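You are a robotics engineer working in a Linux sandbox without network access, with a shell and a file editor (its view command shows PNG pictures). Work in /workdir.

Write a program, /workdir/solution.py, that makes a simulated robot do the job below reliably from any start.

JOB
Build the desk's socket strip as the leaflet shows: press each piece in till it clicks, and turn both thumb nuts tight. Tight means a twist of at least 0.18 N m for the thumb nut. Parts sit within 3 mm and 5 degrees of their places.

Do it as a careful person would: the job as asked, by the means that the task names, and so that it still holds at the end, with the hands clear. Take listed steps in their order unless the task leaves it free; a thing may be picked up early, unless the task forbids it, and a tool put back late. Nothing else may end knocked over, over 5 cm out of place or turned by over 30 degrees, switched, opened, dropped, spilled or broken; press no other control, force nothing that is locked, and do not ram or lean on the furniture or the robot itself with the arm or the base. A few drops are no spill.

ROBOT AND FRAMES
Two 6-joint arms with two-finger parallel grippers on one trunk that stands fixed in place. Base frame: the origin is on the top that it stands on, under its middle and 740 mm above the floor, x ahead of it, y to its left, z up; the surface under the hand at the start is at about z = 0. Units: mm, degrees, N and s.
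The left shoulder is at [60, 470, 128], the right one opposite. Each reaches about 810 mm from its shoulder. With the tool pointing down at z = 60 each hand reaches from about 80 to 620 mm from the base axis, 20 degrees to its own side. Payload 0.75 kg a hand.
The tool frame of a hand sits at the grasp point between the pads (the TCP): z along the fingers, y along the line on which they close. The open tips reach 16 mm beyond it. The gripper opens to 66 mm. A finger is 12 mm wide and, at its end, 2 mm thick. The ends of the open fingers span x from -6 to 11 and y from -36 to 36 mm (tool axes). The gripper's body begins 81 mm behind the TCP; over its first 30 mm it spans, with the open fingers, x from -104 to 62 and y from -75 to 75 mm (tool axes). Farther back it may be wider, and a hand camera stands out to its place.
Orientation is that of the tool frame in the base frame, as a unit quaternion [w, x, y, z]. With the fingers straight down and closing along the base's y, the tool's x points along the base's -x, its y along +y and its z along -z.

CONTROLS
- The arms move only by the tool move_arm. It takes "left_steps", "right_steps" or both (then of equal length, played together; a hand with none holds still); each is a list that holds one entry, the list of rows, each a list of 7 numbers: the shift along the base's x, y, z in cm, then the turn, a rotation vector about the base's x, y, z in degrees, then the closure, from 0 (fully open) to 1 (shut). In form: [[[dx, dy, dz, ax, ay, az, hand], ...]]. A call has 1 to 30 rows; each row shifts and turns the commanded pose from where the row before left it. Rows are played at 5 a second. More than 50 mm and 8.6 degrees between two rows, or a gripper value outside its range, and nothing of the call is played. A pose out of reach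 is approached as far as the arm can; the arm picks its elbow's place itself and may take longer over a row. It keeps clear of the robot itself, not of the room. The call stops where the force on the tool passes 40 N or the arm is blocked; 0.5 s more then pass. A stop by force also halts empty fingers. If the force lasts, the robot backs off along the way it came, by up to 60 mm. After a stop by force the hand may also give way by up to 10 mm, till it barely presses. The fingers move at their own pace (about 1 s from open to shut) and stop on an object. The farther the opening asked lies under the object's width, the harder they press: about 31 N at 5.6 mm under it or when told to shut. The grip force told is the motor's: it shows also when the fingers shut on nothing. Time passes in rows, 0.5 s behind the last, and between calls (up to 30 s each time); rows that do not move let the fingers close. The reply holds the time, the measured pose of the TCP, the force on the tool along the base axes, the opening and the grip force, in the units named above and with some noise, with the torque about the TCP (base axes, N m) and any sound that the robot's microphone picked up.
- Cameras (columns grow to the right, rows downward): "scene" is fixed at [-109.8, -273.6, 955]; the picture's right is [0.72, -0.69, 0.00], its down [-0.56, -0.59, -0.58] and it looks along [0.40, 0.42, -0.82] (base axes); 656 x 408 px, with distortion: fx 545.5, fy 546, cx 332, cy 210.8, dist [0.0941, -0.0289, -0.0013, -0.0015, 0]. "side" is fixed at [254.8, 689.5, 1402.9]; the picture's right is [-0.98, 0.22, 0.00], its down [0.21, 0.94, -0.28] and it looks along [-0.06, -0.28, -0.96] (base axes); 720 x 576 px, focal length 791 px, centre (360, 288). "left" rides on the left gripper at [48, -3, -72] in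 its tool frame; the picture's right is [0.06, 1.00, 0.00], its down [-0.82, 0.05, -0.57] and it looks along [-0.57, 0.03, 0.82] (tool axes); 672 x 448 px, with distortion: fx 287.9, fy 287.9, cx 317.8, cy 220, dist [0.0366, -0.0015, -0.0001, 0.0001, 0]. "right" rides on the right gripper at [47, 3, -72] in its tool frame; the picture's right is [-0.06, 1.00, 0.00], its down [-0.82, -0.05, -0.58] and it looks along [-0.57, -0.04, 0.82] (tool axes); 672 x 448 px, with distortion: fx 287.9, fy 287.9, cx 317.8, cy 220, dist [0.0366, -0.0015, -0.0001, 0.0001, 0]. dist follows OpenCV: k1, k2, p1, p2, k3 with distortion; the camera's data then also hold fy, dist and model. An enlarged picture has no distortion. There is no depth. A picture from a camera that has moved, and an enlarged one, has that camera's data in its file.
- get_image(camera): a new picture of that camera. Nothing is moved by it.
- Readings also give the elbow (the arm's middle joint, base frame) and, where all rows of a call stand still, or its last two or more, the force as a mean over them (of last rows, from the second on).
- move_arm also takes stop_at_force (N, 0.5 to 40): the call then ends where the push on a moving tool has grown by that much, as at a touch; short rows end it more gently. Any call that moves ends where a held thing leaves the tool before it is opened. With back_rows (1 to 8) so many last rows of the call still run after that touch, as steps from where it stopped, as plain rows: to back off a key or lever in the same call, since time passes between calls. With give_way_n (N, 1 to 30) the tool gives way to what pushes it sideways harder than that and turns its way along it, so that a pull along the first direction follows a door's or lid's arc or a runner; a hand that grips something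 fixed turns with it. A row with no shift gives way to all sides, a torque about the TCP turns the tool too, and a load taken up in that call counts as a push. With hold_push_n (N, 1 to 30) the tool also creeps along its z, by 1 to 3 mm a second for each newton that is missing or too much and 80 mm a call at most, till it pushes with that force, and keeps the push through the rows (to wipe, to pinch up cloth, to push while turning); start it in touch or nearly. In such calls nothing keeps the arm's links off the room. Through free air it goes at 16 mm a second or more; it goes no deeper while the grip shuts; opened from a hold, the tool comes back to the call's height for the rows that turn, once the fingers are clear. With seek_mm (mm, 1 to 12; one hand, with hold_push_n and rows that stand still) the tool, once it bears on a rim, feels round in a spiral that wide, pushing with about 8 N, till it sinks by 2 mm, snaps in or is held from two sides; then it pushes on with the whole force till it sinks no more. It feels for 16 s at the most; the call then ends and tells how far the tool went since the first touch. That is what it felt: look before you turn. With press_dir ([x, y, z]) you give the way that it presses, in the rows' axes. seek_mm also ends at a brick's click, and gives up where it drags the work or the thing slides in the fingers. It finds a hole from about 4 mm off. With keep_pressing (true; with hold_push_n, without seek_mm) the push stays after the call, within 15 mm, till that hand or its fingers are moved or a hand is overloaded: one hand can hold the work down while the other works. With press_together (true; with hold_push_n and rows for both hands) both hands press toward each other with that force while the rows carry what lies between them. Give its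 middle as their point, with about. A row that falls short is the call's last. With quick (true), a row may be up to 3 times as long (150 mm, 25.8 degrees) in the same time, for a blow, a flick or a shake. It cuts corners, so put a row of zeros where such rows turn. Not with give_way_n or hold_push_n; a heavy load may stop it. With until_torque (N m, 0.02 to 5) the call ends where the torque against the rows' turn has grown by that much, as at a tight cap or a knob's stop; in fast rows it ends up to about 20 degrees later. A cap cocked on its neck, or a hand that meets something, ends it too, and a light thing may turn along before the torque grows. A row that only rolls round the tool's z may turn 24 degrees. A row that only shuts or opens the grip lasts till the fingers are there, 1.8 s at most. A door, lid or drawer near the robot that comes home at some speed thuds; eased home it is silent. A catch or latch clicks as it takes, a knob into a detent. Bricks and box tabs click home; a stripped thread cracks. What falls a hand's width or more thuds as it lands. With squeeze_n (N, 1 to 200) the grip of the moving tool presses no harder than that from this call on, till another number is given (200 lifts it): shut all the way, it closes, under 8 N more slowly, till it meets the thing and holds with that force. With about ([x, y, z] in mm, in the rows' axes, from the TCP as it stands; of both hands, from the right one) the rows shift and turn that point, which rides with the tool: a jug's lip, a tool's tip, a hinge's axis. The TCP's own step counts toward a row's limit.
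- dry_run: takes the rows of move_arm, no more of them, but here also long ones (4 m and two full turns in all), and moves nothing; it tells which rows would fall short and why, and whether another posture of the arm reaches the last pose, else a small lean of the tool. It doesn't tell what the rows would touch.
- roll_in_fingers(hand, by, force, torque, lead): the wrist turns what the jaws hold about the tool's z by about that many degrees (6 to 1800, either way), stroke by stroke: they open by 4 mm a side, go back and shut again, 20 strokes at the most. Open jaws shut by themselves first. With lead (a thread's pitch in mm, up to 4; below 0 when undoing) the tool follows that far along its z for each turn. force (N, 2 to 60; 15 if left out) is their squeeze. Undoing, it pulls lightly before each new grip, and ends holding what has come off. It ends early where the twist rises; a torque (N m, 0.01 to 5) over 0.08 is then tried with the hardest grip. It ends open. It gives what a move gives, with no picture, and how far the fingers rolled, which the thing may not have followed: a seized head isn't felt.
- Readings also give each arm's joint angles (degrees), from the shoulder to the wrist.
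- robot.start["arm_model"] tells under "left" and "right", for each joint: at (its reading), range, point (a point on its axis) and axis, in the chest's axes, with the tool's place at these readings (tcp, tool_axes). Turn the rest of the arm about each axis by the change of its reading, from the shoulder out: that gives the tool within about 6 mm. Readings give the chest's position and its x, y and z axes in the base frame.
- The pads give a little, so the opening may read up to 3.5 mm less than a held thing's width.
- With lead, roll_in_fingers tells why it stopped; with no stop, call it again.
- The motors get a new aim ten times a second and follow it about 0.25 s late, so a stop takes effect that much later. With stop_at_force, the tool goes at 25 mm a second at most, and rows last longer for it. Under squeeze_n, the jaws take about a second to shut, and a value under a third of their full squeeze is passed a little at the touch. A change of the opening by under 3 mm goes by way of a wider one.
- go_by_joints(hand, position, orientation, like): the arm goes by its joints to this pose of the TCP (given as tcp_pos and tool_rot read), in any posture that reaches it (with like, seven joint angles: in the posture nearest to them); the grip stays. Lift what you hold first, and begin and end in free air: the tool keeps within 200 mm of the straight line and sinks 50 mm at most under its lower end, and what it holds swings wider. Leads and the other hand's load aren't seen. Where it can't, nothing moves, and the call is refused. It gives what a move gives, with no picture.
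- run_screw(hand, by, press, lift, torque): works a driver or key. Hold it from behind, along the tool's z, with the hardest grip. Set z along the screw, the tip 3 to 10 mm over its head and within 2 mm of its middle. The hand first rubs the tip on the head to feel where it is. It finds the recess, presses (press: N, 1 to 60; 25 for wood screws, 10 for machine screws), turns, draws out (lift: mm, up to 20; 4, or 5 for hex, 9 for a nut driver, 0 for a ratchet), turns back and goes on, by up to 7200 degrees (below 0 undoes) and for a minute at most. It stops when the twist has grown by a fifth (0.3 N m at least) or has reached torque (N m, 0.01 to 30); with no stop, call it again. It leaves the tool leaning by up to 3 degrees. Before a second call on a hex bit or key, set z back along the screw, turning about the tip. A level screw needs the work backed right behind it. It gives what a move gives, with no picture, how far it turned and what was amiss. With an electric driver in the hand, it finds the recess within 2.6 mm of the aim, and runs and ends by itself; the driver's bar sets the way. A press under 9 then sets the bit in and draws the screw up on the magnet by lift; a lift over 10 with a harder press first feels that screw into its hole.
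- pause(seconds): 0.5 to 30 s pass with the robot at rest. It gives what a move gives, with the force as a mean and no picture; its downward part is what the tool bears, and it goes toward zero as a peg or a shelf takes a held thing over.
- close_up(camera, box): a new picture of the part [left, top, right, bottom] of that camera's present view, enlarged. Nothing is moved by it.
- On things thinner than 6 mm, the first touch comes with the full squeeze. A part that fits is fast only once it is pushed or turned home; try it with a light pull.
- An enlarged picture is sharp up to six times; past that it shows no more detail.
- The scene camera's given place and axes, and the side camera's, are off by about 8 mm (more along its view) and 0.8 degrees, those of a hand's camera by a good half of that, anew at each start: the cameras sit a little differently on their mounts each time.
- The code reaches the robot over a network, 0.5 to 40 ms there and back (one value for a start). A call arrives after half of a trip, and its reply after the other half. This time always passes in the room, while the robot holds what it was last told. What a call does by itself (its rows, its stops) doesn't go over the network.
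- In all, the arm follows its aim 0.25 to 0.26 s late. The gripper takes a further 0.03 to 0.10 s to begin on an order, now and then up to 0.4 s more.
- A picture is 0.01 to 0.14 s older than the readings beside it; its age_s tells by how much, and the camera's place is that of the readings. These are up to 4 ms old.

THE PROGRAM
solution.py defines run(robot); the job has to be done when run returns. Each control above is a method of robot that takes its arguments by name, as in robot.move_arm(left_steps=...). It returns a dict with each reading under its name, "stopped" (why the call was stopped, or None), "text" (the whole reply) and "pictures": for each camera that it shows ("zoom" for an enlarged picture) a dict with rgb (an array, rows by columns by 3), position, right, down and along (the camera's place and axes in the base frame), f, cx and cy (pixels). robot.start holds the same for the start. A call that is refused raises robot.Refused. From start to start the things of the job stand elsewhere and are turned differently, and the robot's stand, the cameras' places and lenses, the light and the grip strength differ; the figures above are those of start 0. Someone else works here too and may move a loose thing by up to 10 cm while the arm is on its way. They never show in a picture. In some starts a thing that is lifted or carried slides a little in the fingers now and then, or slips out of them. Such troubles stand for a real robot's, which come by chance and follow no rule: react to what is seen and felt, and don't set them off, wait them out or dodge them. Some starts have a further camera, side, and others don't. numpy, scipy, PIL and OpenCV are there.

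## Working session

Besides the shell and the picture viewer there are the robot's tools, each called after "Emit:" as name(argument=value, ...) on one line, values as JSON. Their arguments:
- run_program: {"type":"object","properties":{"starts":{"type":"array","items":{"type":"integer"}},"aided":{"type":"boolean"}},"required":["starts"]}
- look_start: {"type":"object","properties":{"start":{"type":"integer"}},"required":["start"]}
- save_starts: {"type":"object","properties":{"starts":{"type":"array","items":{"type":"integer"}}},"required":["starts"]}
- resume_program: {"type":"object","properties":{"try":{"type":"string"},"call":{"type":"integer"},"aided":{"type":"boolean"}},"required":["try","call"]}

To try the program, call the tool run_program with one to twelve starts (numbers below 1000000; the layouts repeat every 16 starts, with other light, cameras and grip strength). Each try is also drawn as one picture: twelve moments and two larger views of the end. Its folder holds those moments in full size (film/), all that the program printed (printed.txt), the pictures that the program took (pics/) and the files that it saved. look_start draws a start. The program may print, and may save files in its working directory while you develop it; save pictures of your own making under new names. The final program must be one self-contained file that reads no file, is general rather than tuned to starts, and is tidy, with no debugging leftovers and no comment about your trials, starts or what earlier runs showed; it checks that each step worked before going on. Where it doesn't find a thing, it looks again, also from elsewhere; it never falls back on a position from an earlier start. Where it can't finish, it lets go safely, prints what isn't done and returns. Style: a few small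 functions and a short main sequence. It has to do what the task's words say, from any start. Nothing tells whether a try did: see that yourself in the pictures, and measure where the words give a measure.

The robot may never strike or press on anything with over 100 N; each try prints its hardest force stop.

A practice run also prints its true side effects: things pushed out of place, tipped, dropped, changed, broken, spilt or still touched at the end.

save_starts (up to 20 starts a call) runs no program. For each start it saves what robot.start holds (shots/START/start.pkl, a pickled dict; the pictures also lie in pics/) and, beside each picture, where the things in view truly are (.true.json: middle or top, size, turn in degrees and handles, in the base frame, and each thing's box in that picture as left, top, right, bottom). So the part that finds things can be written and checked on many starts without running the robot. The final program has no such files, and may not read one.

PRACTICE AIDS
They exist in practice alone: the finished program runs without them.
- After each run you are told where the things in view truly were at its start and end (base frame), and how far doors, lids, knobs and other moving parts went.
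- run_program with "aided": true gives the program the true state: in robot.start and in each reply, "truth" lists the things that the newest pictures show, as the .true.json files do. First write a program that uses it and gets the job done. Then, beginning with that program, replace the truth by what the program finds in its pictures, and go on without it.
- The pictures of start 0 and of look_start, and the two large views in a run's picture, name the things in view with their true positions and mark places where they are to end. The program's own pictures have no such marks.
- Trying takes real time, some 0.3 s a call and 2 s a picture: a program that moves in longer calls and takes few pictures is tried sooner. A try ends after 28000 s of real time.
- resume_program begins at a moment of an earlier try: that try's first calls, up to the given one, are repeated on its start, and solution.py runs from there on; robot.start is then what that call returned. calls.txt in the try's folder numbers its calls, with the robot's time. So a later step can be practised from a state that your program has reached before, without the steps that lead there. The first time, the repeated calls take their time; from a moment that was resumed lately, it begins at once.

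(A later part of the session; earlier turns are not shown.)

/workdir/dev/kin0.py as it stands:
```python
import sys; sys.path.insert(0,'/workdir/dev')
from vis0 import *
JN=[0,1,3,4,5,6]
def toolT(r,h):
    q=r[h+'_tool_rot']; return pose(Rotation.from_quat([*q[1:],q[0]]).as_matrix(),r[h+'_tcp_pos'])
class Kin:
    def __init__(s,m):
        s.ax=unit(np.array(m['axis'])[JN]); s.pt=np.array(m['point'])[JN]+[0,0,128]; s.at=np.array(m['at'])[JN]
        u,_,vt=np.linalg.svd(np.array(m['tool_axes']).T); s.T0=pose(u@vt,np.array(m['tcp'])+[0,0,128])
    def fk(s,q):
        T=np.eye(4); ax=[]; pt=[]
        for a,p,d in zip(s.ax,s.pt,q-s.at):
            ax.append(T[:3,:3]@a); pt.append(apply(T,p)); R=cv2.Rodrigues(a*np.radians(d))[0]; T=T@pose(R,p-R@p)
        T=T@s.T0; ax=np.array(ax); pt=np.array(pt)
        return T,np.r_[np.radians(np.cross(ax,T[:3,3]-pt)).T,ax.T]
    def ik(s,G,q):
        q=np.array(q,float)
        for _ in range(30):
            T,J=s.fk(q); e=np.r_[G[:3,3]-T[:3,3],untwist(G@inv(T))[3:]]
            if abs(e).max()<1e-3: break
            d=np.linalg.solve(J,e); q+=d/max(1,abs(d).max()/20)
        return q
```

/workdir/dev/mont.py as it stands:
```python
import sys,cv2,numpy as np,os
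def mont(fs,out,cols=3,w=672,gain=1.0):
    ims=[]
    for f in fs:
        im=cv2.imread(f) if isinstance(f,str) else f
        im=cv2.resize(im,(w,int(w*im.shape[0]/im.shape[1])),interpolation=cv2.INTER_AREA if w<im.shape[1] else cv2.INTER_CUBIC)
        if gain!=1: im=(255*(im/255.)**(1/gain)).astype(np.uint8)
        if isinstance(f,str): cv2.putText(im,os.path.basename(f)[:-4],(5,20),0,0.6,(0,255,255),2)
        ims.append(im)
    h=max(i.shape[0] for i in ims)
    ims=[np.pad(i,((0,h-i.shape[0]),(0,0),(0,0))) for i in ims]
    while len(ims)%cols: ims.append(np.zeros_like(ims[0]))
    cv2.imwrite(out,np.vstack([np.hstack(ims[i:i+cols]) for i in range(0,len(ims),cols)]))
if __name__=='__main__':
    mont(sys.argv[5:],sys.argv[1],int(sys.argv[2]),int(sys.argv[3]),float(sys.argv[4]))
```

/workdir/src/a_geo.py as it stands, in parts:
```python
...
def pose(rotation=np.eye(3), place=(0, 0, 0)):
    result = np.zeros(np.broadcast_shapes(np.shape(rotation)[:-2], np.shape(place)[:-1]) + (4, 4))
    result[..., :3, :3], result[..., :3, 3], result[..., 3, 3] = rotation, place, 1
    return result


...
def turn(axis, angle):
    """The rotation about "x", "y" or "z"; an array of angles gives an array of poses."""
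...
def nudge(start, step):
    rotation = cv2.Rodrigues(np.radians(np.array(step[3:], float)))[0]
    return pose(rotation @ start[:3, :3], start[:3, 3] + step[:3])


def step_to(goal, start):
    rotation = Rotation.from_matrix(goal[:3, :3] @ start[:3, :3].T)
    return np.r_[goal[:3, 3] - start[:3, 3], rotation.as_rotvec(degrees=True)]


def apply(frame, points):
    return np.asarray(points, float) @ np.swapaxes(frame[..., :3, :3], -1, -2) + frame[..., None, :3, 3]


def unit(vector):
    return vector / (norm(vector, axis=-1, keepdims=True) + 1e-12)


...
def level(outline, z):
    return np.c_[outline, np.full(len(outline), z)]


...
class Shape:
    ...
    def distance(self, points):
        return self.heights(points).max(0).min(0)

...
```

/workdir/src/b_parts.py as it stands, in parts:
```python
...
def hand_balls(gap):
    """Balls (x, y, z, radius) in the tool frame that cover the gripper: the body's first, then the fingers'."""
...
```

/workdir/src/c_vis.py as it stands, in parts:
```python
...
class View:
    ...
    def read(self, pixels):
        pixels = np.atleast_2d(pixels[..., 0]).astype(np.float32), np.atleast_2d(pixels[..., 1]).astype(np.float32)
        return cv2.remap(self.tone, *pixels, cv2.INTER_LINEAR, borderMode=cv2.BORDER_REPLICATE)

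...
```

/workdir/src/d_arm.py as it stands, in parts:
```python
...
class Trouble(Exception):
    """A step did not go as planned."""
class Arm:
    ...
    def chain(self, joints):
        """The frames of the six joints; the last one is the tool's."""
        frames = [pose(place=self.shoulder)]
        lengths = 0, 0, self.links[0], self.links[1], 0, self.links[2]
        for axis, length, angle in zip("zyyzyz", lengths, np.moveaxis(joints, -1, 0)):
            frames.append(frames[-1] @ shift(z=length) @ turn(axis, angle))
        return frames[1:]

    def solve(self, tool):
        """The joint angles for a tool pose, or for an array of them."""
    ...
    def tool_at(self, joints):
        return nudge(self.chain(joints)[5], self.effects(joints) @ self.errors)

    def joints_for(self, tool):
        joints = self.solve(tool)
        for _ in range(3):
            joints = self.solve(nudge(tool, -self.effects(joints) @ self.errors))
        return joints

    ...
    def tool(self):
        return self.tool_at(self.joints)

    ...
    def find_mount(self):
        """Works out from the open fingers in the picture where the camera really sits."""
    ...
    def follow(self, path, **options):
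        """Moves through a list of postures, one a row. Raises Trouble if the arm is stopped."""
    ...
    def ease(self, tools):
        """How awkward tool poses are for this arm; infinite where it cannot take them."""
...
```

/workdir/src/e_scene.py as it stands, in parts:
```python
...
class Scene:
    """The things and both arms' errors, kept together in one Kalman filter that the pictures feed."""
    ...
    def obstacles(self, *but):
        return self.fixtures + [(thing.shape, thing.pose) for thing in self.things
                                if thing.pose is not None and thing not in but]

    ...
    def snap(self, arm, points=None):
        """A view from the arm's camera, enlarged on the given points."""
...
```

View /workdir/v/a.png

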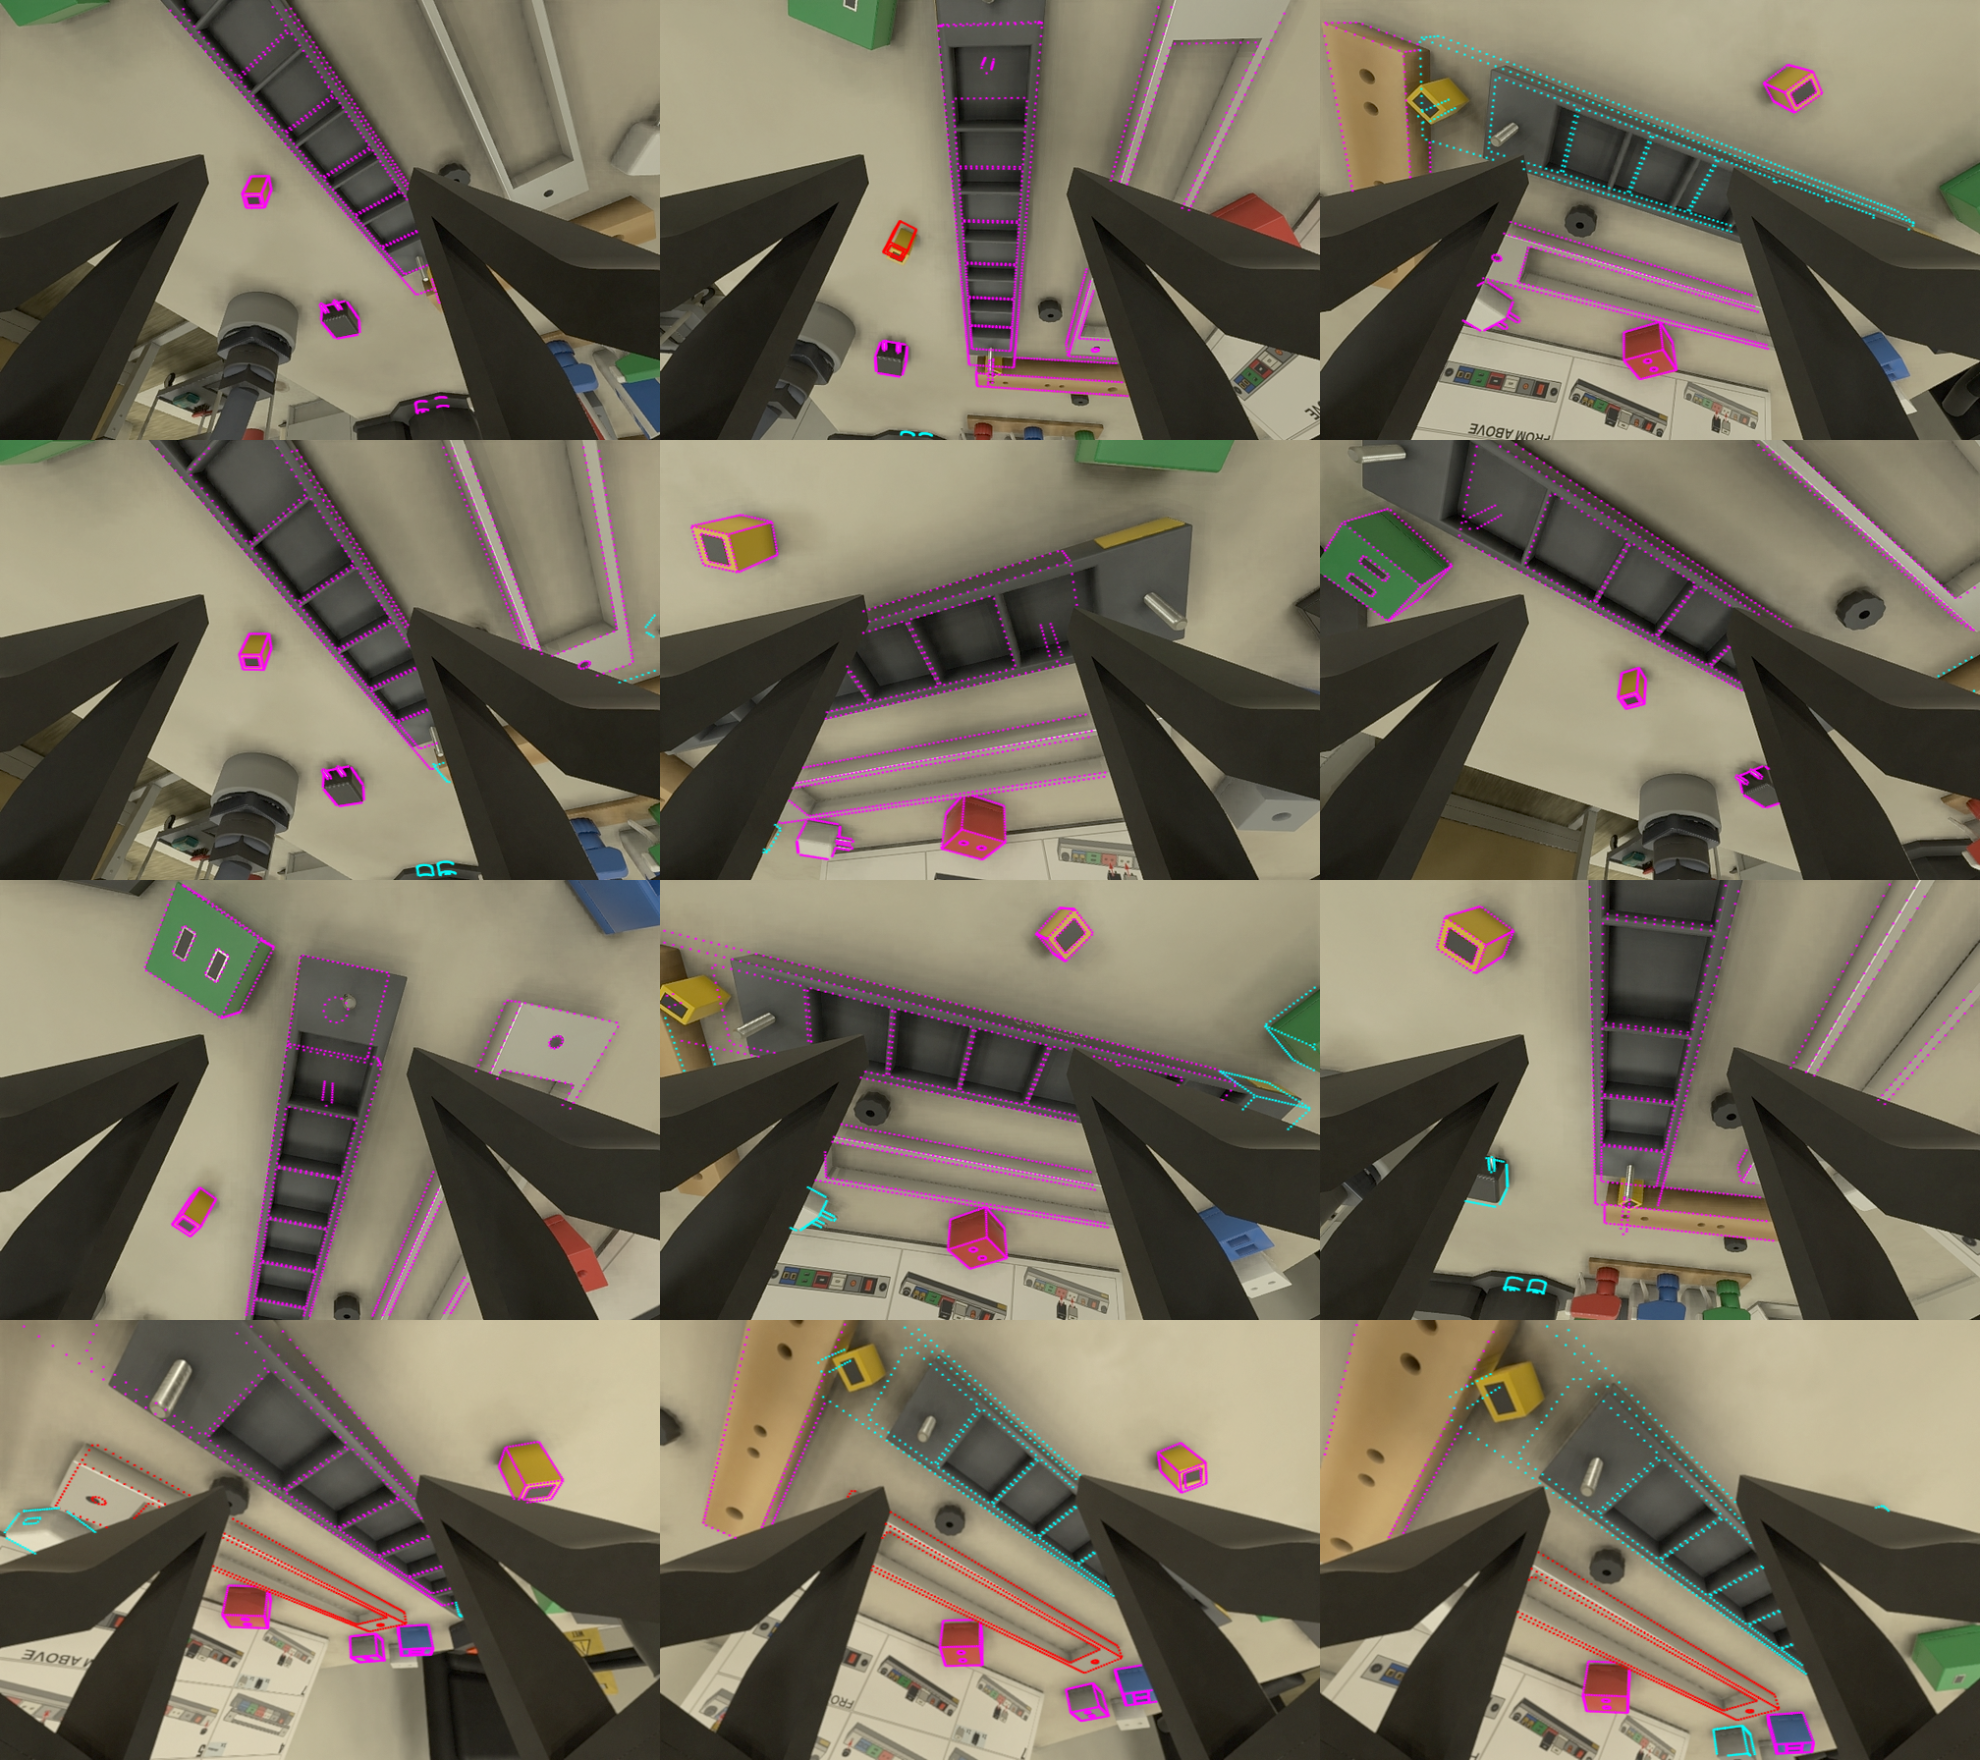

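```bash
cd /workdir/src && cat > f_plan.py <<'E'


# ---------------------------------------------------------------- moving without touching anything

def room(scene, arm, tools, gap, ignoring=(), load=None):
    """For each tool pose, how far the hand, the forearm and the points `load` stay from everything else."""
    balls = hand_balls(round(gap))
    if load is not None:
        balls = np.r_[balls, level(load, 0)]
    frames = arm.chain(arm.solve(tools))
    elbow, wrist = frames[2][:, None, :3, 3], frames[4][:, None, :3, 3]
    forearm = wrist + np.linspace(0.2, 1, 7)[:, None] * (elbow - wrist)
    points = np.concatenate([apply(tools, balls[:, :3]), forearm], 1)
    radii = np.r_[balls[:, 3], [32] * 7] + np.zeros(points.shape[:2])
    free = np.minimum(points[..., 2] - radii, 40)
    for shape, at in scene.obstacles(*ignoring) + scene.unknown:
        corners = apply(at, shape.corners)
        reach = radii[..., None] + 40
        near = ((points > corners.min(0) - reach) & (points < corners.max(0) + reach)).all(2)
        if near.any():
            free[near] = np.minimum(free[near], shape.distance(apply(inv(at), points[near])) - radii[near])
    jutting = [0, 6, 10, 13, 14]
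    own = norm(points[:, jutting, None] - forearm[:, None], axis=3) - radii[:, jutting, None] - 25
    return np.minimum(free.min(1), own.min((1, 2)))


def load_points(part, grasp):
    """Points on a held part's edges, in the tool frame."""
    return apply(inv(grasp), np.r_[part.shape.corners, part.shape.edges[::4, :3]])


def raised(arm, tool, height, pull):
    """The posture with the tool lifted to a height, and drawn toward the shoulder as far as that needs."""
    inward = unit((arm.shoulder - tool[:3, 3]) * [1, 1, 0])
    for extra in range(0, 200, 20):
        joints = arm.joints_for(pose(place=inward * (pull + extra) + UP * max(height - tool[2, 3], 0)) @ tool)
        if joints[2] > 12:
            break
    return np.clip(joints, arm.LIMITS[0] - 4, arm.LIMITS[1] + 4)


def sweep_through(arm, stops):
    """Postures, one a row, that ease from each stop to the next."""
    path = []
    for start, end in zip(stops, stops[1:]):
        step = step_to(arm.chain(end)[5], arm.chain(start)[5])
        count = 1.4 * max(norm(step[:3]) / 38, norm(step[3:]) / 7.5, abs(end - start).max() / 9)
        if count > 0.05:
            shares = (1 - np.cos(np.linspace(0, np.pi, int(count) + 3)[1:])) / 2
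            path += list(start + shares[:, None] * (end - start))
    return np.array(path or stops[-1:])


def travel(scene, arm, goal):
    """Takes the tool to a pose in free air, on the lowest way that keeps clear of everything."""
    load = load_points(arm.held, arm.grasp) if arm.held else None
    start, end, best = arm.tool, arm.joints_for(goal), (-np.inf, None)
    for height, pull in [(0, 0)] + [(height, pull) for pull in (0, 80) for height in (90, 120, 160, 220, 300)]:
        stops = [arm.joints, raised(arm, start, height, pull), raised(arm, goal, height, pull), end]
        path = sweep_through(arm, stops if height else stops[::3])
        checked = np.linspace(np.r_[[arm.joints], path[:-1]], path, 2, endpoint=False, axis=1).reshape(-1, 6)
        tools = np.array([arm.tool_at(joints) for joints in [*checked, end]])
        free = room(scene, arm, tools, arm.gap, [arm.held], load)
        need = [free[k] + 0.15 * norm(tools[:, :3, 3] - tools[k, :3, 3], axis=1) - 2 for k in (0, -1)]
        spare = (free - np.minimum(np.minimum(*need), 18)).min()
        best = max(best, (spare, path), key=lambda option: option[0])
        if spare >= 0:
            break
    if best[0] < -8:
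        raise Trouble(f"there is no clear way for the {arm.side} hand")
    arm.follow(best[1])


def park(scene, arm):
    """Takes the arm out of the way, over to its own side."""
    goal = pose(place=arm.shoulder + [250, 0, 130]) @ turn("y", 180)
    if norm(goal[:3, 3] - arm.tool[:3, 3]) > 40:
        travel(scene, arm, goal)


def take_turn(scene, arm):
    for other in scene.arms:
        if other is not arm:
            park(scene, other)


def view_from(scene, arm, target, eyes, wide=None):
    """A whole picture of the target from the first of these places that the camera can get to, or None.

    If `wide` is given, the picture's long side is laid along that direction where possible.
    """
    ray = pose(place=arm.lens.camera[:3, 3]) @ turn("y", -18)
    for eye in eyes:
        x, y, z = unit(np.subtract(target, eye))
        aimed = pose(place=eye) @ turn("z", np.degrees(np.arctan2(y, x))) @ turn("y", np.degrees(np.arccos(z)))
        tools = aimed @ turn("z", np.arange(0, 360, 15)) @ inv(ray)
        cost = arm.ease(tools) + abs(arm.solve(tools) - arm.joints).max(1) / 40
        cost += 0 if wide is None else 12 * (1 - (tools[:, :3, 1] @ wide) ** 2)
        cost[room(scene, arm, tools, 66) < 20] = np.inf
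        if np.isfinite(cost.min()):
            take_turn(scene, arm)
            travel(scene, arm, tools[cost.argmin()])
            return scene.snap(arm)
    return None
E
cat > /workdir/dev/dbg.py <<'E'


# ---- development only
import pickle, time, traceback, sys
np.set_printoptions(suppress=True, linewidth=200, precision=2)
cv2.setNumThreads(1)
LOG = open('log.txt', 'w')
def log(*a): print(*a, file=LOG, flush=True)
class Recorder:
    def __init__(s, robot):
        s.robot, s.start, s.Refused, s.n, s.t = robot, robot.start, robot.Refused, 0, 0
        s.f = open('calls.pkl', 'wb'); pickle.dump({k: v for k, v in robot.start.items()}, s.f); s.truth = robot.start.get('truth')
    def __getattr__(s, name):
        def call(**kw):
            r = getattr(s.robot, name)(**kw); s.n += 1; s.t = r.get('t', s.t); s.truth = r.get('truth') or s.truth
            slim = dict(r); slim['pictures'] = {k: {**p, 'rgb': cv2.imencode('.png', p['rgb'])[1]} for k, p in r.get('pictures', {}).items()}
            pickle.dump((name, kw, slim), s.f); s.f.flush(); s.last = r
            return r
        return call
E
cat > /workdir/dev/p1.py <<'E'
def run(robot):
    robot = Recorder(robot); scene = Scene(robot); t0 = time.time()
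    for arm in scene.arms: log(arm.find_mount(), arm.mount[:3, 3])
    for arm, ys in zip(scene.arms[::-1], ((-110,), (130, 420))):
        for k, y in enumerate(ys):
            for x in (310, 130, 520) if k == 0 else (520, 310, 130):
                eyes = [(np.clip(x, 190, 400) + dx, y + dy, z) for z in (420, 380, 340) for dx in (0, 40, -40) for dy in (0, 60 * np.sign(arm.shoulder[1]))]
                v = view_from(scene, arm, (x, y, 0), eyes, np.array([0, 1, 0]))
                log(arm.side, x, y, v is not None, arm.tool[:3, 3], arm.joints, robot.t)
        v = view_from(scene, arm, (300, 0 if arm.side == 'right' else 250, 0), [(300, dy + arm.shoulder[1] / 2, z) for z in (380, 340) for dy in (0, 50, -50)], np.array([1, 0, 0]))
        log(arm.side, v is not None, arm.tool[:3, 3], arm.joints, robot.t)
    print(robot.t, time.time() - t0, time.process_time())
E
cat > /workdir/dev/build.sh <<'E'
#!/bin/sh
# usage: build.sh [extra files]
cd /workdir; cat src/[a-y]_*.py > solution.py; for f in "$@"; do cat $f >> solution.py; done; python3 -m py_compile solution.py && wc -l solution.py
E
chmod +x /workdir/dev/build.sh; cd /workdir; dev/build.sh dev/dbg.py dev/p1.py
cat > dev/sim0.py <<'E'
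# a kinematic stand-in to catch coding errors in the planner
from load import *
class Fake:
    Refused=RuntimeError
    def __init__(s,st):
        s.start=pickle.load(open(f'/workdir/shots/{st}/start.pkl','rb')); s.r=dict(s.start); s.t=0
    def close_up(s,camera,box):
        p=dict(s.start['pictures'][camera]); from kin0 import toolT
        u,_,vt=np.linalg.svd(np.c_[p['right'],p['down'],p['along']]); C=toolT(s.r,camera)@inv(toolT(s.start,camera))@pose(u@vt,p['position'])
        p.update(position=C[:3,3],right=C[:3,0],down=C[:3,1],along=C[:3,2]); return {'pictures':{'zoom':p}}
    def move_arm(s,**kw):
        from kin0 import toolT
        for h in ('left','right'):
            if h+'_steps' in kw:
                T=toolT(s.r,h); assert len(kw[h+'_steps'][0])<=30
                for row in kw[h+'_steps'][0]: T=nudge(T,np.r_[np.array(row[:3])*10,row[3:6]]); s.t+=.2
                q=Rotation.from_matrix(T[:3,:3]).as_quat(); s.r[h+'_tool_rot']=[q[3],*q[:3]]; s.r[h+'_tcp_pos']=T[:3,3]
        s.r['t']=s.t; s.r['pictures']={}; return s.r
os.chdir('/tmp'); exec(open('/workdir/dev/dbg.py').read()); exec(open('/workdir/dev/p1.py').read())
run(Fake(int(sys.argv[1]))); print(open('/tmp/log.txt').read())
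E
python3 dev/sim0.py 5
```

```text
980 solution.py
40.400000000000034 1.8262150287628174 3.27194553
True [-4.06  2.89  5.51]
True [-0.16 -4.84  4.49]
right 310 -110 True [ 282.76 -118.5   350.8 ] [  65.64   19.23   46.89  -17.26  102.16 -119.72] 9.599999999999998
right 130 -110 True [ 155.22 -112.46  341.5 ] [  79.73   16.76   50.09   -9.28  111.52 -104.08] 10.999999999999993
right 520 -110 True [ 403.19 -104.45  329.59] [  58.15   30.32   39.75  -29.6    91.24 -127.06] 13.199999999999985
right True [ 290.38 -178.47  335.69] [ 46.28   8.68  62.3   10.17  97.13 -41.46] 17.39999999999997
left 310 130 True [294.95 130.04 340.63] [-63.44  19.27  48.7   17.35 102.4  121.92] 28.59999999999993
left 130 130 True [156.87 137.43 355.53] [-79.02  11.38  54.1    9.8  110.86 104.58] 29.999999999999925
left 520 130 True [407.86 122.35 333.88] [-56.31  27.27  43.54  28.93  89.61 128.22] 32.39999999999992
left 520 420 True [396.23 415.28 345.28] [-17.02 -10.1   84.37  13.87  74.38 147.31] 34.99999999999996
left 310 420 True [291.07 413.62 339.76] [-22.59 -17.29  85.72  10.69  97.61 145.28] 36.199999999999974
left 130 420 True [164.07 416.71 344.3 ] [-44.48 -31.01  90.89  11.29 116.84 126.12] 37.599999999999994
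left True [297.99 215.64 304.15] [-55.44  18.62  57.08  16.81 116.45  55.65] 40.400000000000034
```

Emit:
run_program(starts=[0,2,3,5,6,7,8,10,12,13], aided=true)

```text
start 0: the program ran to its end; ended at 51 s after 28 calls; force stops 0; side effects: none; picture: runs/009_start0/film.png
truly, at the start (base frame, mm): socket trough middle [287.0, 245.0, 26.0], turned -91.0 degrees; face frame middle [378.0, 228.0, 8.0], turned -92.0 degrees; black switch module middle [179.0, 573.0, 19.0], turned 138.0 degrees; grey fuse module middle [408.0, 482.0, 17.0], turned -84.0 degrees; white socket module middle [498.0, 579.0, 17.0], turned -47.0 degrees; red socket module middle [230.0, 498.0, 17.0], turned 77.0 degrees; green charging module middle [61.0, 325.0, 17.0], turned -61.0 degrees; blue network module middle [343.0, 587.0, 17.0], turned -17.0 degrees; thumb nut middle [533.0, -42.0, 8.0], turned -21.0 degrees; yellow network insert middle [200.0, 18.0, 15.0], turned -21.0 degrees; thumb nut middle [448.0, 22.0, 8.0], turned -4.0 degrees; yellow network insert middle [221.0, 88.0, 15.0], turned -22.0 degrees; white charger middle [440.0, -150.0, 12.0], turned 120.0 degrees; black charger middle [250.0, -134.0, 12.0], turned -126.0 degrees; orange fuse carrier middle [383.0, 13.0, 15.0], turned 100.0 degrees; red spray head middle [251.0, -240.0, 37.0], turned -90.0 degrees
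truly, at the end (base frame, mm): socket trough middle [287.0, 245.0, 26.0], turned -91.0 degrees; face frame middle [378.0, 228.0, 8.0], turned -92.0 degrees; black switch module middle [179.0, 573.0, 19.0], turned 138.0 degrees; grey fuse module middle [408.0, 482.0, 17.0], turned -84.0 degrees; white socket module middle [498.0, 579.0, 17.0], turned -47.0 degrees; red socket module middle [230.0, 498.0, 17.0], turned 77.0 degrees; green charging module middle [61.0, 325.0, 17.0], turned -61.0 degrees; blue network module middle [343.0, 587.0, 17.0], turned -17.0 degrees; thumb nut middle [533.0, -42.0, 8.0], turned -21.0 degrees; yellow network insert middle [200.0, 18.0, 15.0], turned -21.0 degrees; thumb nut middle [448.0, 22.0, 8.0], turned -4.0 degrees; yellow network insert middle [221.0, 88.0, 15.0], turned -22.0 degrees; white charger middle [440.0, -150.0, 12.0], turned 120.0 degrees; black charger middle [250.0, -134.0, 12.0], turned -126.0 degrees; orange fuse carrier middle [383.0, 13.0, 15.0], turned 100.0 degrees; spray caddy middle [299.0, -550.0, 21.0], turned -90.0 degrees
50.5 69.80302453041077 3.973453151

start 2: the program ran to its end; ended at 51 s after 28 calls; force stops 0; side effects: none; picture: runs/009_start2/film.png
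truly, at the start (base frame, mm): socket trough middle [306.0, 240.0, 26.0], turned -83.0 degrees; face frame middle [407.0, 264.0, 8.0], turned -91.0 degrees; black switch module middle [489.0, 390.0, 19.0], turned 95.0 degrees; grey fuse module middle [180.0, 241.0, 17.0], turned 163.0 degrees; white socket module middle [241.0, 546.0, 17.0], turned -12.0 degrees; red socket module middle [190.0, 383.0, 17.0], turned -76.0 degrees; green charging module middle [482.0, 298.0, 17.0], turned -14.0 degrees; blue network module middle [479.0, 560.0, 17.0], turned 153.0 degrees; thumb nut middle [485.0, 146.0, 8.0], turned 55.0 degrees; yellow network insert middle [156.0, 17.0, 15.0], turned 57.0 degrees; thumb nut middle [500.0, -118.0, 8.0], turned -29.0 degrees; yellow network insert middle [90.0, -12.0, 15.0], turned -105.0 degrees; white charger middle [160.0, 106.0, 12.0], turned -155.0 degrees; black charger middle [531.0, 10.0, 12.0], turned -10.0 degrees; orange fuse carrier middle [228.0, 8.0, 15.0], turned 69.0 degrees; spray caddy middle [299.0, -500.0, 21.0], turned -90.0 degrees
truly, at the end (base frame, mm): socket trough middle [306.0, 240.0, 26.0], turned -83.0 degrees; face frame middle [407.0, 264.0, 8.0], turned -91.0 degrees; black switch module middle [489.0, 390.0, 19.0], turned 95.0 degrees; grey fuse module middle [180.0, 241.0, 17.0], turned 163.0 degrees; white socket module middle [241.0, 546.0, 17.0], turned -12.0 degrees; red socket module middle [190.0, 383.0, 17.0], turned -76.0 degrees; green charging module middle [482.0, 298.0, 17.0], turned -14.0 degrees; blue network module middle [479.0, 560.0, 17.0], turned 153.0 degrees; thumb nut middle [485.0, 146.0, 8.0], turned 55.0 degrees; yellow network insert middle [156.0, 17.0, 15.0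], turned 57.0 degrees; thumb nut middle [500.0, -118.0, 8.0], turned -29.0 degrees; yellow network insert middle [90.0, -12.0, 15.0], turned -105.0 degrees; white charger middle [160.0, 106.0, 12.0], turned -155.0 degrees; black charger middle [531.0, 10.0, 12.0], turned -10.0 degrees; orange fuse carrier middle [228.0, 8.0, 15.0], turned 69.0 degrees; spray caddy middle [299.0, -500.0, 21.0], turned -90.0 degrees
51.0 71.6877543926239 4.059018588

start 3: the program ran to its end; ended at 51 s after 28 calls; force stops 0; side effects: none; picture: runs/009_start3/film.png
truly, at the start (base frame, mm): socket trough middle [222.0, 153.0, 26.0], turned -96.0 degrees; face frame middle [334.0, 169.0, 8.0], turned -87.0 degrees; black switch module middle [426.0, 373.0, 19.0], turned 171.0 degrees; grey fuse module middle [186.0, 393.0, 17.0], turned -93.0 degrees; white socket module middle [535.0, 451.0, 17.0], turned -144.0 degrees; red socket module middle [395.0, 449.0, 17.0], turned 77.0 degrees; green charging module middle [81.0, 303.0, 17.0], turned -79.0 degrees; blue network module middle [293.0, 451.0, 17.0], turned -130.0 degrees; thumb nut middle [106.0, 49.0, 8.0], turned 141.0 degrees; yellow network insert middle [93.0, -65.0, 15.0], turned 22.0 degrees; thumb nut middle [342.0, -164.0, 8.0], turned 84.0 degrees; yellow network insert middle [291.0, -220.0, 15.0], turned 144.0 degrees; white charger middle [132.0, -187.0, 12.0], turned -18.0 degrees; black charger middle [437.0, -159.0, 12.0], turned 49.0 degrees; orange fuse carrier middle [428.0, 189.0, 15.0], turned 16.0 degrees; blue label bottle middle [370.0, -378.0, 67.0], turned -90.0 degrees
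truly, at the end (base frame, mm): socket trough middle [222.0, 153.0, 26.0], turned -96.0 degrees; face frame middle [334.0, 169.0, 8.0], turned -87.0 degrees; black switch module middle [426.0, 373.0, 19.0], turned 171.0 degrees; grey fuse module middle [186.0, 393.0, 17.0], turned -93.0 degrees; white socket module middle [535.0, 451.0, 17.0], turned -144.0 degrees; red socket module middle [395.0, 449.0, 17.0], turned 77.0 degrees; green charging module middle [81.0, 303.0, 17.0], turned -79.0 degrees; blue network module middle [293.0, 451.0, 17.0], turned -130.0 degrees; thumb nut middle [106.0, 49.0, 8.0], turned 141.0 degrees; yellow network insert middle [93.0, -65.0, 15.0], turned 22.0 degrees; thumb nut middle [342.0, -164.0, 8.0], turned 84.0 degrees; yellow network insert middle [291.0, -220.0, 15.0], turned 144.0 degrees; white charger middle [132.0, -187.0, 12.0], turned -18.0 degrees; black charger middle [437.0, -159.0, 12.0], turned 49.0 degrees; orange fuse carrier middle [428.0, 189.0, 15.0], turned 16.0 degrees; red label bottle middle [280.0, -378.0, 67.0], turned -90.0 degrees
50.7 70.27360773086548 3.875203428

start 5: the program ran to its end; ended at 51 s after 28 calls; force stops 0; side effects: none; picture: runs/009_start5/film.png
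truly, at the start (base frame, mm): socket trough middle [209.0, 21.0, 26.0], turned 95.0 degrees; face frame middle [390.0, 79.0, 8.0], turned -87.0 degrees; black switch module middle [213.0, 366.0, 19.0], turned 68.0 degrees; grey fuse module middle [135.0, 308.0, 17.0], turned -113.0 degrees; white socket module middle [402.0, 330.0, 17.0], turned -33.0 degrees; red socket module middle [300.0, 303.0, 17.0], turned 176.0 degrees; green charging module middle [470.0, 6.0, 17.0], turned -2.0 degrees; blue network module middle [484.0, 376.0, 17.0], turned 132.0 degrees; thumb nut middle [173.0, -204.0, 8.0], turned 108.0 degrees; yellow network insert middle [249.0, -244.0, 15.0], turned 136.0 degrees; thumb nut middle [301.0, -197.0, 8.0], turned -11.0 degrees; yellow network insert middle [467.0, -60.0, 15.0], turned 164.0 degrees; white charger middle [302.0, 60.0, 12.0], turned 128.0 degrees; black charger middle [631.0, -188.0, 12.0], turned -35.0 degrees; orange fuse carrier middle [493.0, 183.0, 15.0], turned 32.0 degrees; blue spray head middle [341.0, -340.0, 37.0], turned -90.0 degrees
truly, at the end (base frame, mm): socket trough middle [209.0, 21.0, 26.0], turned 95.0 degrees; face frame middle [390.0, 79.0, 8.0], turned -87.0 degrees; black switch module middle [213.0, 366.0, 19.0], turned 68.0 degrees; grey fuse module middle [135.0, 308.0, 17.0], turned -113.0 degrees; white socket module middle [402.0, 330.0, 17.0], turned -33.0 degrees; red socket module middle [300.0, 303.0, 17.0], turned 176.0 degrees; green charging module middle [470.0, 6.0, 17.0], turned -2.0 degrees; blue network module middle [484.0, 376.0, 17.0], turned 132.0 degrees; thumb nut middle [173.0, -204.0, 8.0], turned 108.0 degrees; yellow network insert middle [249.0, -244.0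, 15.0], turned 136.0 degrees; thumb nut middle [301.0, -197.0, 8.0], turned -11.0 degrees; yellow network insert middle [467.0, -60.0, 15.0], turned 164.0 degrees; white charger middle [302.0, 60.0, 12.0], turned 128.0 degrees; black charger middle [631.0, -188.0, 12.0], turned -35.0 degrees; orange fuse carrier middle [493.0, 183.0, 15.0], turned 32.0 degrees; red label bottle middle [330.0, -428.0, 67.0], turned -90.0 degrees
51.4 69.54247236251831 4.151381855

start 6: the program ran to its end; ended at 52 s after 28 calls; force stops 0; side effects: none; picture: runs/009_start6/film.png
truly, at the start (base frame, mm): socket trough middle [305.0, 130.0, 26.0], turned -92.0 degrees; face frame middle [426.0, 106.0, 8.0], turned 84.0 degrees; black switch module middle [293.0, 388.0, 19.0], turned -113.0 degrees; grey fuse module middle [539.0, 416.0, 17.0], turned -159.0 degrees; white socket module middle [407.0, 388.0, 17.0], turned 110.0 degrees; red socket module middle [213.0, 98.0, 17.0], turned 53.0 degrees; green charging module middle [140.0, 301.0, 17.0], turned -103.0 degrees; blue network module middle [163.0, 180.0, 17.0], turned 116.0 degrees; thumb nut middle [360.0, -196.0, 8.0], turned -132.0 degrees; yellow network insert middle [476.0, -222.0, 15.0], turned 22.0 degrees; thumb nut middle [431.0, -198.0, 8.0], turned -169.0 degrees; yellow network insert middle [485.0, -293.0, 15.0], turned 100.0 degrees; white charger middle [58.0, -84.0, 12.0], turned -177.0 degrees; black charger middle [248.0, -195.0, 12.0], turned 157.0 degrees; orange fuse carrier middle [189.0, -124.0, 15.0], turned 175.0 degrees; red spray head middle [251.0, -340.0, 37.0], turned -90.0 degrees
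truly, at the end (base frame, mm): socket trough middle [305.0, 130.0, 26.0], turned -92.0 degrees; face frame middle [426.0, 106.0, 8.0], turned 84.0 degrees; black switch module middle [293.0, 388.0, 19.0], turned -113.0 degrees; grey fuse module middle [539.0, 416.0, 17.0], turned -159.0 degrees; white socket module middle [407.0, 388.0, 17.0], turned 110.0 degrees; red socket module middle [213.0, 98.0, 17.0], turned 53.0 degrees; green charging module middle [140.0, 301.0, 17.0], turned -103.0 degrees; blue network module middle [163.0, 180.0, 17.0], turned 116.0 degrees; thumb nut middle [360.0, -196.0, 8.0], turned -132.0 degrees; yellow network insert middle [476.0, -222.0, 15.0], turned 22.0 degrees; thumb nut middle [431.0, -198.0, 8.0], turned -169.0 degrees; yellow network insert middle [485.0, -293.0, 15.0], turned 100.0 degrees; white charger middle [58.0, -84.0, 12.0], turned -177.0 degrees; black charger middle [248.0, -195.0, 12.0], turned 157.0 degrees; orange fuse carrier middle [189.0, -124.0, 15.0], turned 175.0 degrees; red label bottle middle [330.0, -428.0, 67.0], turned -90.0 degrees
51.7 66.82274961471558 3.862729938

start 7: the program ran to its end; ended at 50 s after 28 calls; force stops 0; side effects: none; picture: runs/009_start7/film.png
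truly, at the start (base frame, mm): socket trough middle [316.0, 233.0, 26.0], turned -88.0 degrees; face frame middle [454.0, 231.0, 8.0], turned -83.0 degrees; black switch module middle [511.0, 557.0, 19.0], turned -27.0 degrees; grey fuse module middle [212.0, 528.0, 17.0], turned -134.0 degrees; white socket module middle [421.0, 483.0, 17.0], turned -146.0 degrees; red socket module middle [524.0, 472.0, 17.0], turned -155.0 degrees; green charging module middle [212.0, 217.0, 17.0], turned 169.0 degrees; blue network module middle [340.0, 554.0, 17.0], turned -95.0 degrees; thumb nut middle [92.0, 119.0, 8.0], turned 102.0 degrees; yellow network insert middle [331.0, -141.0, 15.0], turned -52.0 degrees; thumb nut middle [202.0, 146.0, 8.0], turned 167.0 degrees; yellow network insert middle [459.0, 19.0, 15.0], turned -91.0 degrees; white charger middle [112.0, -85.0, 12.0], turned -140.0 degrees; black charger middle [505.0, -124.0, 12.0], turned -162.0 degrees; orange fuse carrier middle [206.0, -34.0, 15.0], turned 114.0 degrees; red spray head middle [251.0, -240.0, 37.0], turned -90.0 degrees
truly, at the end (base frame, mm): socket trough middle [316.0, 233.0, 26.0], turned -88.0 degrees; face frame middle [454.0, 231.0, 8.0], turned -83.0 degrees; black switch module middle [511.0, 557.0, 19.0], turned -27.0 degrees; grey fuse module middle [212.0, 528.0, 17.0], turned -134.0 degrees; white socket module middle [421.0, 483.0, 17.0], turned -146.0 degrees; red socket module middle [524.0, 472.0, 17.0], turned -155.0 degrees; green charging module middle [212.0, 217.0, 17.0], turned 169.0 degrees; blue network module middle [340.0, 554.0, 17.0], turned -95.0 degrees; thumb nut middle [92.0, 119.0, 8.0], turned 102.0 degrees; yellow network insert middle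 [331.0, -141.0, 15.0], turned -52.0 degrees; thumb nut middle [202.0, 146.0, 8.0], turned 167.0 degrees; yellow network insert middle [459.0, 19.0, 15.0], turned -91.0 degrees; white charger middle [112.0, -85.0, 12.0], turned -140.0 degrees; black charger middle [505.0, -124.0, 12.0], turned -162.0 degrees; orange fuse carrier middle [206.0, -34.0, 15.0], turned 114.0 degrees; red label bottle middle [330.0, -328.0, 67.0], turned -90.0 degrees
50.5 69.2997694015503 3.867750608

start 8: the program ran to its end; ended at 51 s after 28 calls; force stops 0; side effects: none; picture: runs/009_start8/film.png
truly, at the start (base frame, mm): socket trough middle [296.0, 101.0, 26.0], turned -90.0 degrees; face frame middle [384.0, 129.0, 8.0], turned -86.0 degrees; black switch module middle [480.0, 314.0, 19.0], turned -158.0 degrees; grey fuse module middle [99.0, 310.0, 17.0], turned 100.0 degrees; white socket module middle [613.0, 409.0, 17.0], turned -28.0 degrees; red socket module middle [217.0, 499.0, 17.0], turned -164.0 degrees; green charging module middle [419.0, 403.0, 17.0], turned 163.0 degrees; blue network module middle [294.0, 414.0, 17.0], turned 139.0 degrees; thumb nut middle [505.0, -164.0, 8.0], turned -151.0 degrees; yellow network insert middle [466.0, 166.0, 15.0], turned 162.0 degrees; thumb nut middle [114.0, 30.0, 8.0], turned -126.0 degrees; yellow network insert middle [173.0, -60.0, 15.0], turned 173.0 degrees; white charger middle [359.0, -205.0, 12.0], turned -136.0 degrees; black charger middle [118.0, -243.0, 12.0], turned -160.0 degrees; orange fuse carrier middle [418.0, -156.0, 23.0], turned -32.0 degrees; blue label bottle middle [420.0, -428.0, 67.0], turned -90.0 degrees
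truly, at the end (base frame, mm): socket trough middle [296.0, 101.0, 26.0], turned -90.0 degrees; face frame middle [384.0, 129.0, 8.0], turned -86.0 degrees; black switch module middle [480.0, 314.0, 19.0], turned -158.0 degrees; grey fuse module middle [99.0, 310.0, 17.0], turned 100.0 degrees; white socket module middle [613.0, 409.0, 17.0], turned -28.0 degrees; red socket module middle [217.0, 499.0, 17.0], turned -164.0 degrees; green charging module middle [419.0, 403.0, 17.0], turned 163.0 degrees; blue network module middle [294.0, 414.0, 17.0], turned 139.0 degrees; thumb nut middle [505.0, -164.0, 8.0], turned -151.0 degrees; yellow network insert middle [466.0, 166.0, 15.0], turned 162.0 degrees; thumb nut middle [114.0, 30.0, 8.0], turned -126.0 degrees; yellow network insert middle [173.0, -60.0, 15.0], turned 173.0 degrees; white charger middle [359.0, -205.0, 12.0], turned -136.0 degrees; black charger middle [118.0, -243.0, 12.0], turned -160.0 degrees; orange fuse carrier middle [418.0, -156.0, 23.0], turned -32.0 degrees; red label bottle middle [330.0, -428.0, 67.0], turned -90.0 degrees
51.1 70.43562126159668 4.013433842

start 10: the program ran to its end; ended at 52 s after 28 calls; force stops 0; side effects: none; picture: runs/009_start10/film.png
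truly, at the start (base frame, mm): socket trough middle [177.0, 72.0, 26.0], turned 118.0 degrees; face frame middle [410.0, 127.0, 8.0], turned -111.0 degrees; black switch module middle [252.0, 311.0, 19.0], turned -43.0 degrees; grey fuse module middle [527.0, 373.0, 17.0], turned 105.0 degrees; white socket module middle [623.0, 430.0, 17.0], turned -124.0 degrees; red socket module middle [450.0, 361.0, 17.0], turned -86.0 degrees; green charging module middle [382.0, 391.0, 17.0], turned -13.0 degrees; blue network module middle [137.0, 330.0, 17.0], turned -123.0 degrees; thumb nut middle [140.0, -153.0, 8.0], turned 153.0 degrees; yellow network insert middle [507.0, -128.0, 15.0], turned -73.0 degrees; thumb nut middle [405.0, -217.0, 8.0], turned -166.0 degrees; yellow network insert middle [349.0, -180.0, 15.0], turned 167.0 degrees; white charger middle [323.0, -270.0, 12.0], turned 32.0 degrees; black charger middle [564.0, -248.0, 12.0], turned 111.0 degrees; orange fuse carrier middle [493.0, -85.0, 15.0], turned -96.0 degrees; blue spray head middle [341.0, -340.0, 37.0], turned -90.0 degrees
truly, at the end (base frame, mm): socket trough middle [177.0, 72.0, 26.0], turned 118.0 degrees; face frame middle [410.0, 127.0, 8.0], turned -111.0 degrees; black switch module middle [252.0, 311.0, 19.0], turned -43.0 degrees; grey fuse module middle [527.0, 373.0, 17.0], turned 105.0 degrees; white socket module middle [623.0, 430.0, 17.0], turned -124.0 degrees; red socket module middle [450.0, 361.0, 17.0], turned -86.0 degrees; green charging module middle [382.0, 391.0, 17.0], turned -13.0 degrees; blue network module middle [137.0, 330.0, 17.0], turned -123.0 degrees; thumb nut middle [140.0, -153.0, 8.0], turned 153.0 degrees; yellow network insert middle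 [507.0, -128.0, 15.0], turned -73.0 degrees; thumb nut middle [405.0, -217.0, 8.0], turned -166.0 degrees; yellow network insert middle [349.0, -180.0, 15.0], turned 167.0 degrees; white charger middle [323.0, -270.0, 12.0], turned 32.0 degrees; black charger middle [564.0, -248.0, 12.0], turned 111.0 degrees; orange fuse carrier middle [493.0, -85.0, 15.0], turned -96.0 degrees; red label bottle middle [330.0, -428.0, 67.0], turned -90.0 degrees
51.5 66.0670874118805 4.091672616

start 12: the program ran to its end; ended at 51 s after 28 calls; force stops 0; side effects: none; picture: runs/009_start12/film.png
truly, at the start (base frame, mm): socket trough middle [292.0, 266.0, 26.0], turned -85.0 degrees; face frame middle [172.0, 132.0, 8.0], turned 90.0 degrees; black switch module middle [404.0, 473.0, 19.0], turned -80.0 degrees; grey fuse module middle [485.0, 166.0, 17.0], turned -18.0 degrees; white socket module middle [389.0, 147.0, 17.0], turned 73.0 degrees; red socket module middle [82.0, 291.0, 17.0], turned -8.0 degrees; green charging module middle [416.0, 364.0, 17.0], turned -131.0 degrees; blue network module middle [430.0, 274.0, 17.0], turned -37.0 degrees; thumb nut middle [318.0, -36.0, 8.0], turned -133.0 degrees; yellow network insert middle [310.0, -99.0, 15.0], turned 27.0 degrees; thumb nut middle [285.0, -262.0, 8.0], turned 43.0 degrees; yellow network insert middle [186.0, -299.0, 15.0], turned -28.0 degrees; white charger middle [476.0, 14.0, 12.0], turned 151.0 degrees; black charger middle [440.0, -61.0, 12.0], turned 102.0 degrees; orange fuse carrier middle [271.0, 34.0, 15.0], turned -162.0 degrees; blue label bottle middle [420.0, -428.0, 67.0], turned -90.0 degrees
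truly, at the end (base frame, mm): socket trough middle [292.0, 266.0, 26.0], turned -85.0 degrees; face frame middle [172.0, 132.0, 8.0], turned 90.0 degrees; black switch module middle [404.0, 473.0, 19.0], turned -80.0 degrees; grey fuse module middle [485.0, 166.0, 17.0], turned -18.0 degrees; white socket module middle [389.0, 147.0, 17.0], turned 73.0 degrees; red socket module middle [82.0, 291.0, 17.0], turned -8.0 degrees; green charging module middle [416.0, 364.0, 17.0], turned -131.0 degrees; blue network module middle [430.0, 274.0, 17.0], turned -37.0 degrees; thumb nut middle [318.0, -36.0, 8.0], turned -133.0 degrees; yellow network insert middle [310.0, -99.0, 15.0], turned 27.0 degrees; thumb nut middle [285.0, -262.0, 8.0], turned 43.0 degrees; yellow network insert middle [186.0, -299.0, 15.0], turned -28.0 degrees; white charger middle [476.0, 14.0, 12.0], turned 151.0 degrees; black charger middle [440.0, -61.0, 12.0], turned 102.0 degrees; orange fuse carrier middle [271.0, 34.0, 15.0], turned -162.0 degrees; red label bottle middle [330.0, -428.0, 67.0], turned -90.0 degrees
51.0 73.74060988426208 4.05422392

start 13: the program ran to its end; ended at 51 s after 28 calls; force stops 0; side effects: none; picture: runs/009_start13/film.png
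truly, at the start (base frame, mm): socket trough middle [176.0, 131.0, 26.0], turned -75.0 degrees; face frame middle [403.0, 129.0, 8.0], turned -91.0 degrees; black switch module middle [478.0, 292.0, 19.0], turned -76.0 degrees; grey fuse module middle [577.0, 387.0, 17.0], turned -46.0 degrees; white socket module middle [321.0, 198.0, 17.0], turned 16.0 degrees; red socket module middle [339.0, 405.0, 17.0], turned -169.0 degrees; green charging module middle [482.0, 125.0, 17.0], turned -101.0 degrees; blue network module middle [434.0, 424.0, 17.0], turned -126.0 degrees; thumb nut middle [210.0, -104.0, 8.0], turned -114.0 degrees; yellow network insert middle [301.0, -28.0, 15.0], turned 131.0 degrees; thumb nut middle [115.0, -141.0, 8.0], turned -45.0 degrees; yellow network insert middle [509.0, -68.0, 15.0], turned 165.0 degrees; white charger middle [561.0, -163.0, 12.0], turned -88.0 degrees; black charger middle [308.0, -230.0, 12.0], turned -119.0 degrees; orange fuse carrier middle [329.0, 13.0, 15.0], turned -86.0 degrees; red spray head middle [251.0, -340.0, 37.0], turned -90.0 degrees
truly, at the end (base frame, mm): socket trough middle [176.0, 131.0, 26.0], turned -75.0 degrees; face frame middle [403.0, 129.0, 8.0], turned -91.0 degrees; black switch module middle [478.0, 292.0, 19.0], turned -76.0 degrees; grey fuse module middle [577.0, 387.0, 17.0], turned -46.0 degrees; white socket module middle [321.0, 198.0, 17.0], turned 16.0 degrees; red socket module middle [339.0, 405.0, 17.0], turned -169.0 degrees; green charging module middle [482.0, 125.0, 17.0], turned -101.0 degrees; blue network module middle [434.0, 424.0, 17.0], turned -126.0 degrees; thumb nut middle [210.0, -104.0, 8.0], turned -114.0 degrees; yellow network insert middle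 [301.0, -28.0, 15.0], turned 131.0 degrees; thumb nut middle [115.0, -141.0, 8.0], turned -45.0 degrees; yellow network insert middle [509.0, -68.0, 15.0], turned 165.0 degrees; white charger middle [561.0, -163.0, 12.0], turned -88.0 degrees; black charger middle [308.0, -230.0, 12.0], turned -119.0 degrees; orange fuse carrier middle [329.0, 13.0, 15.0], turned -86.0 degrees; red label bottle middle [330.0, -428.0, 67.0], turned -90.0 degrees
50.9 74.87871718406677 4.102012661
```

```bash
cd /workdir; rm -f v/a.png; cat runs/009_start10/log.txt; python3 dev/mont.py v/a.png 3 640 1.3 runs/009_start10/pics/*zoom.png; ls runs/009_start10/pics/*zoom.png | wc -l
```

```text
True [11.74  1.97 -3.82]
True [-3.26  0.09  0.19]
right 310 -110 True [ 288.9 -106.6  336.3] [  65.32   24.51   41.89  -17.02  105.73 -120.22] 12.1
right 130 -110 True [ 155.8 -106.7  344.2] [  80.29   17.71   48.38  -10.27  111.56 -104.15] 14.1
right 520 -110 True [ 404.1 -106.2  333.2] [  57.43   29.94   39.31  -28.12   91.15 -127.98] 17.2
right True [ 304.3 -174.7  325.4] [ 45.79  12.18  59.75   8.97  98.55 -41.73] 22.2
left 310 130 True [275.3 131.8 326.3] [-65.43  16.97  54.33  16.36 101.17 119.05] 35.1
left 130 130 True [143.8 126.3 337.2] [-81.88  12.25  56.88  10.47 108.58 101.44] 37.1
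left 520 130 True [393.  129.3 319. ] [-56.88  22.73  52.66  27.76  85.75 126.19] 40.2
left 520 420 True [394.1 408.2 325.3] [-18.79 -10.75  88.7   15.02  71.61 144.36] 43.5
left 310 420 True [278.8 410.5 332.9] [-25.43 -19.86  88.94  11.7   96.93 142.41] 45.5
left 130 420 True [147.  409.4 333.4] [-54.59 -33.28  94.14  11.6  117.03 116.24] 47.6
left True [291.2 206.3 287.1] [-57.15  19.52  59.47  16.44 115.03  53.21] 51.5
13
```

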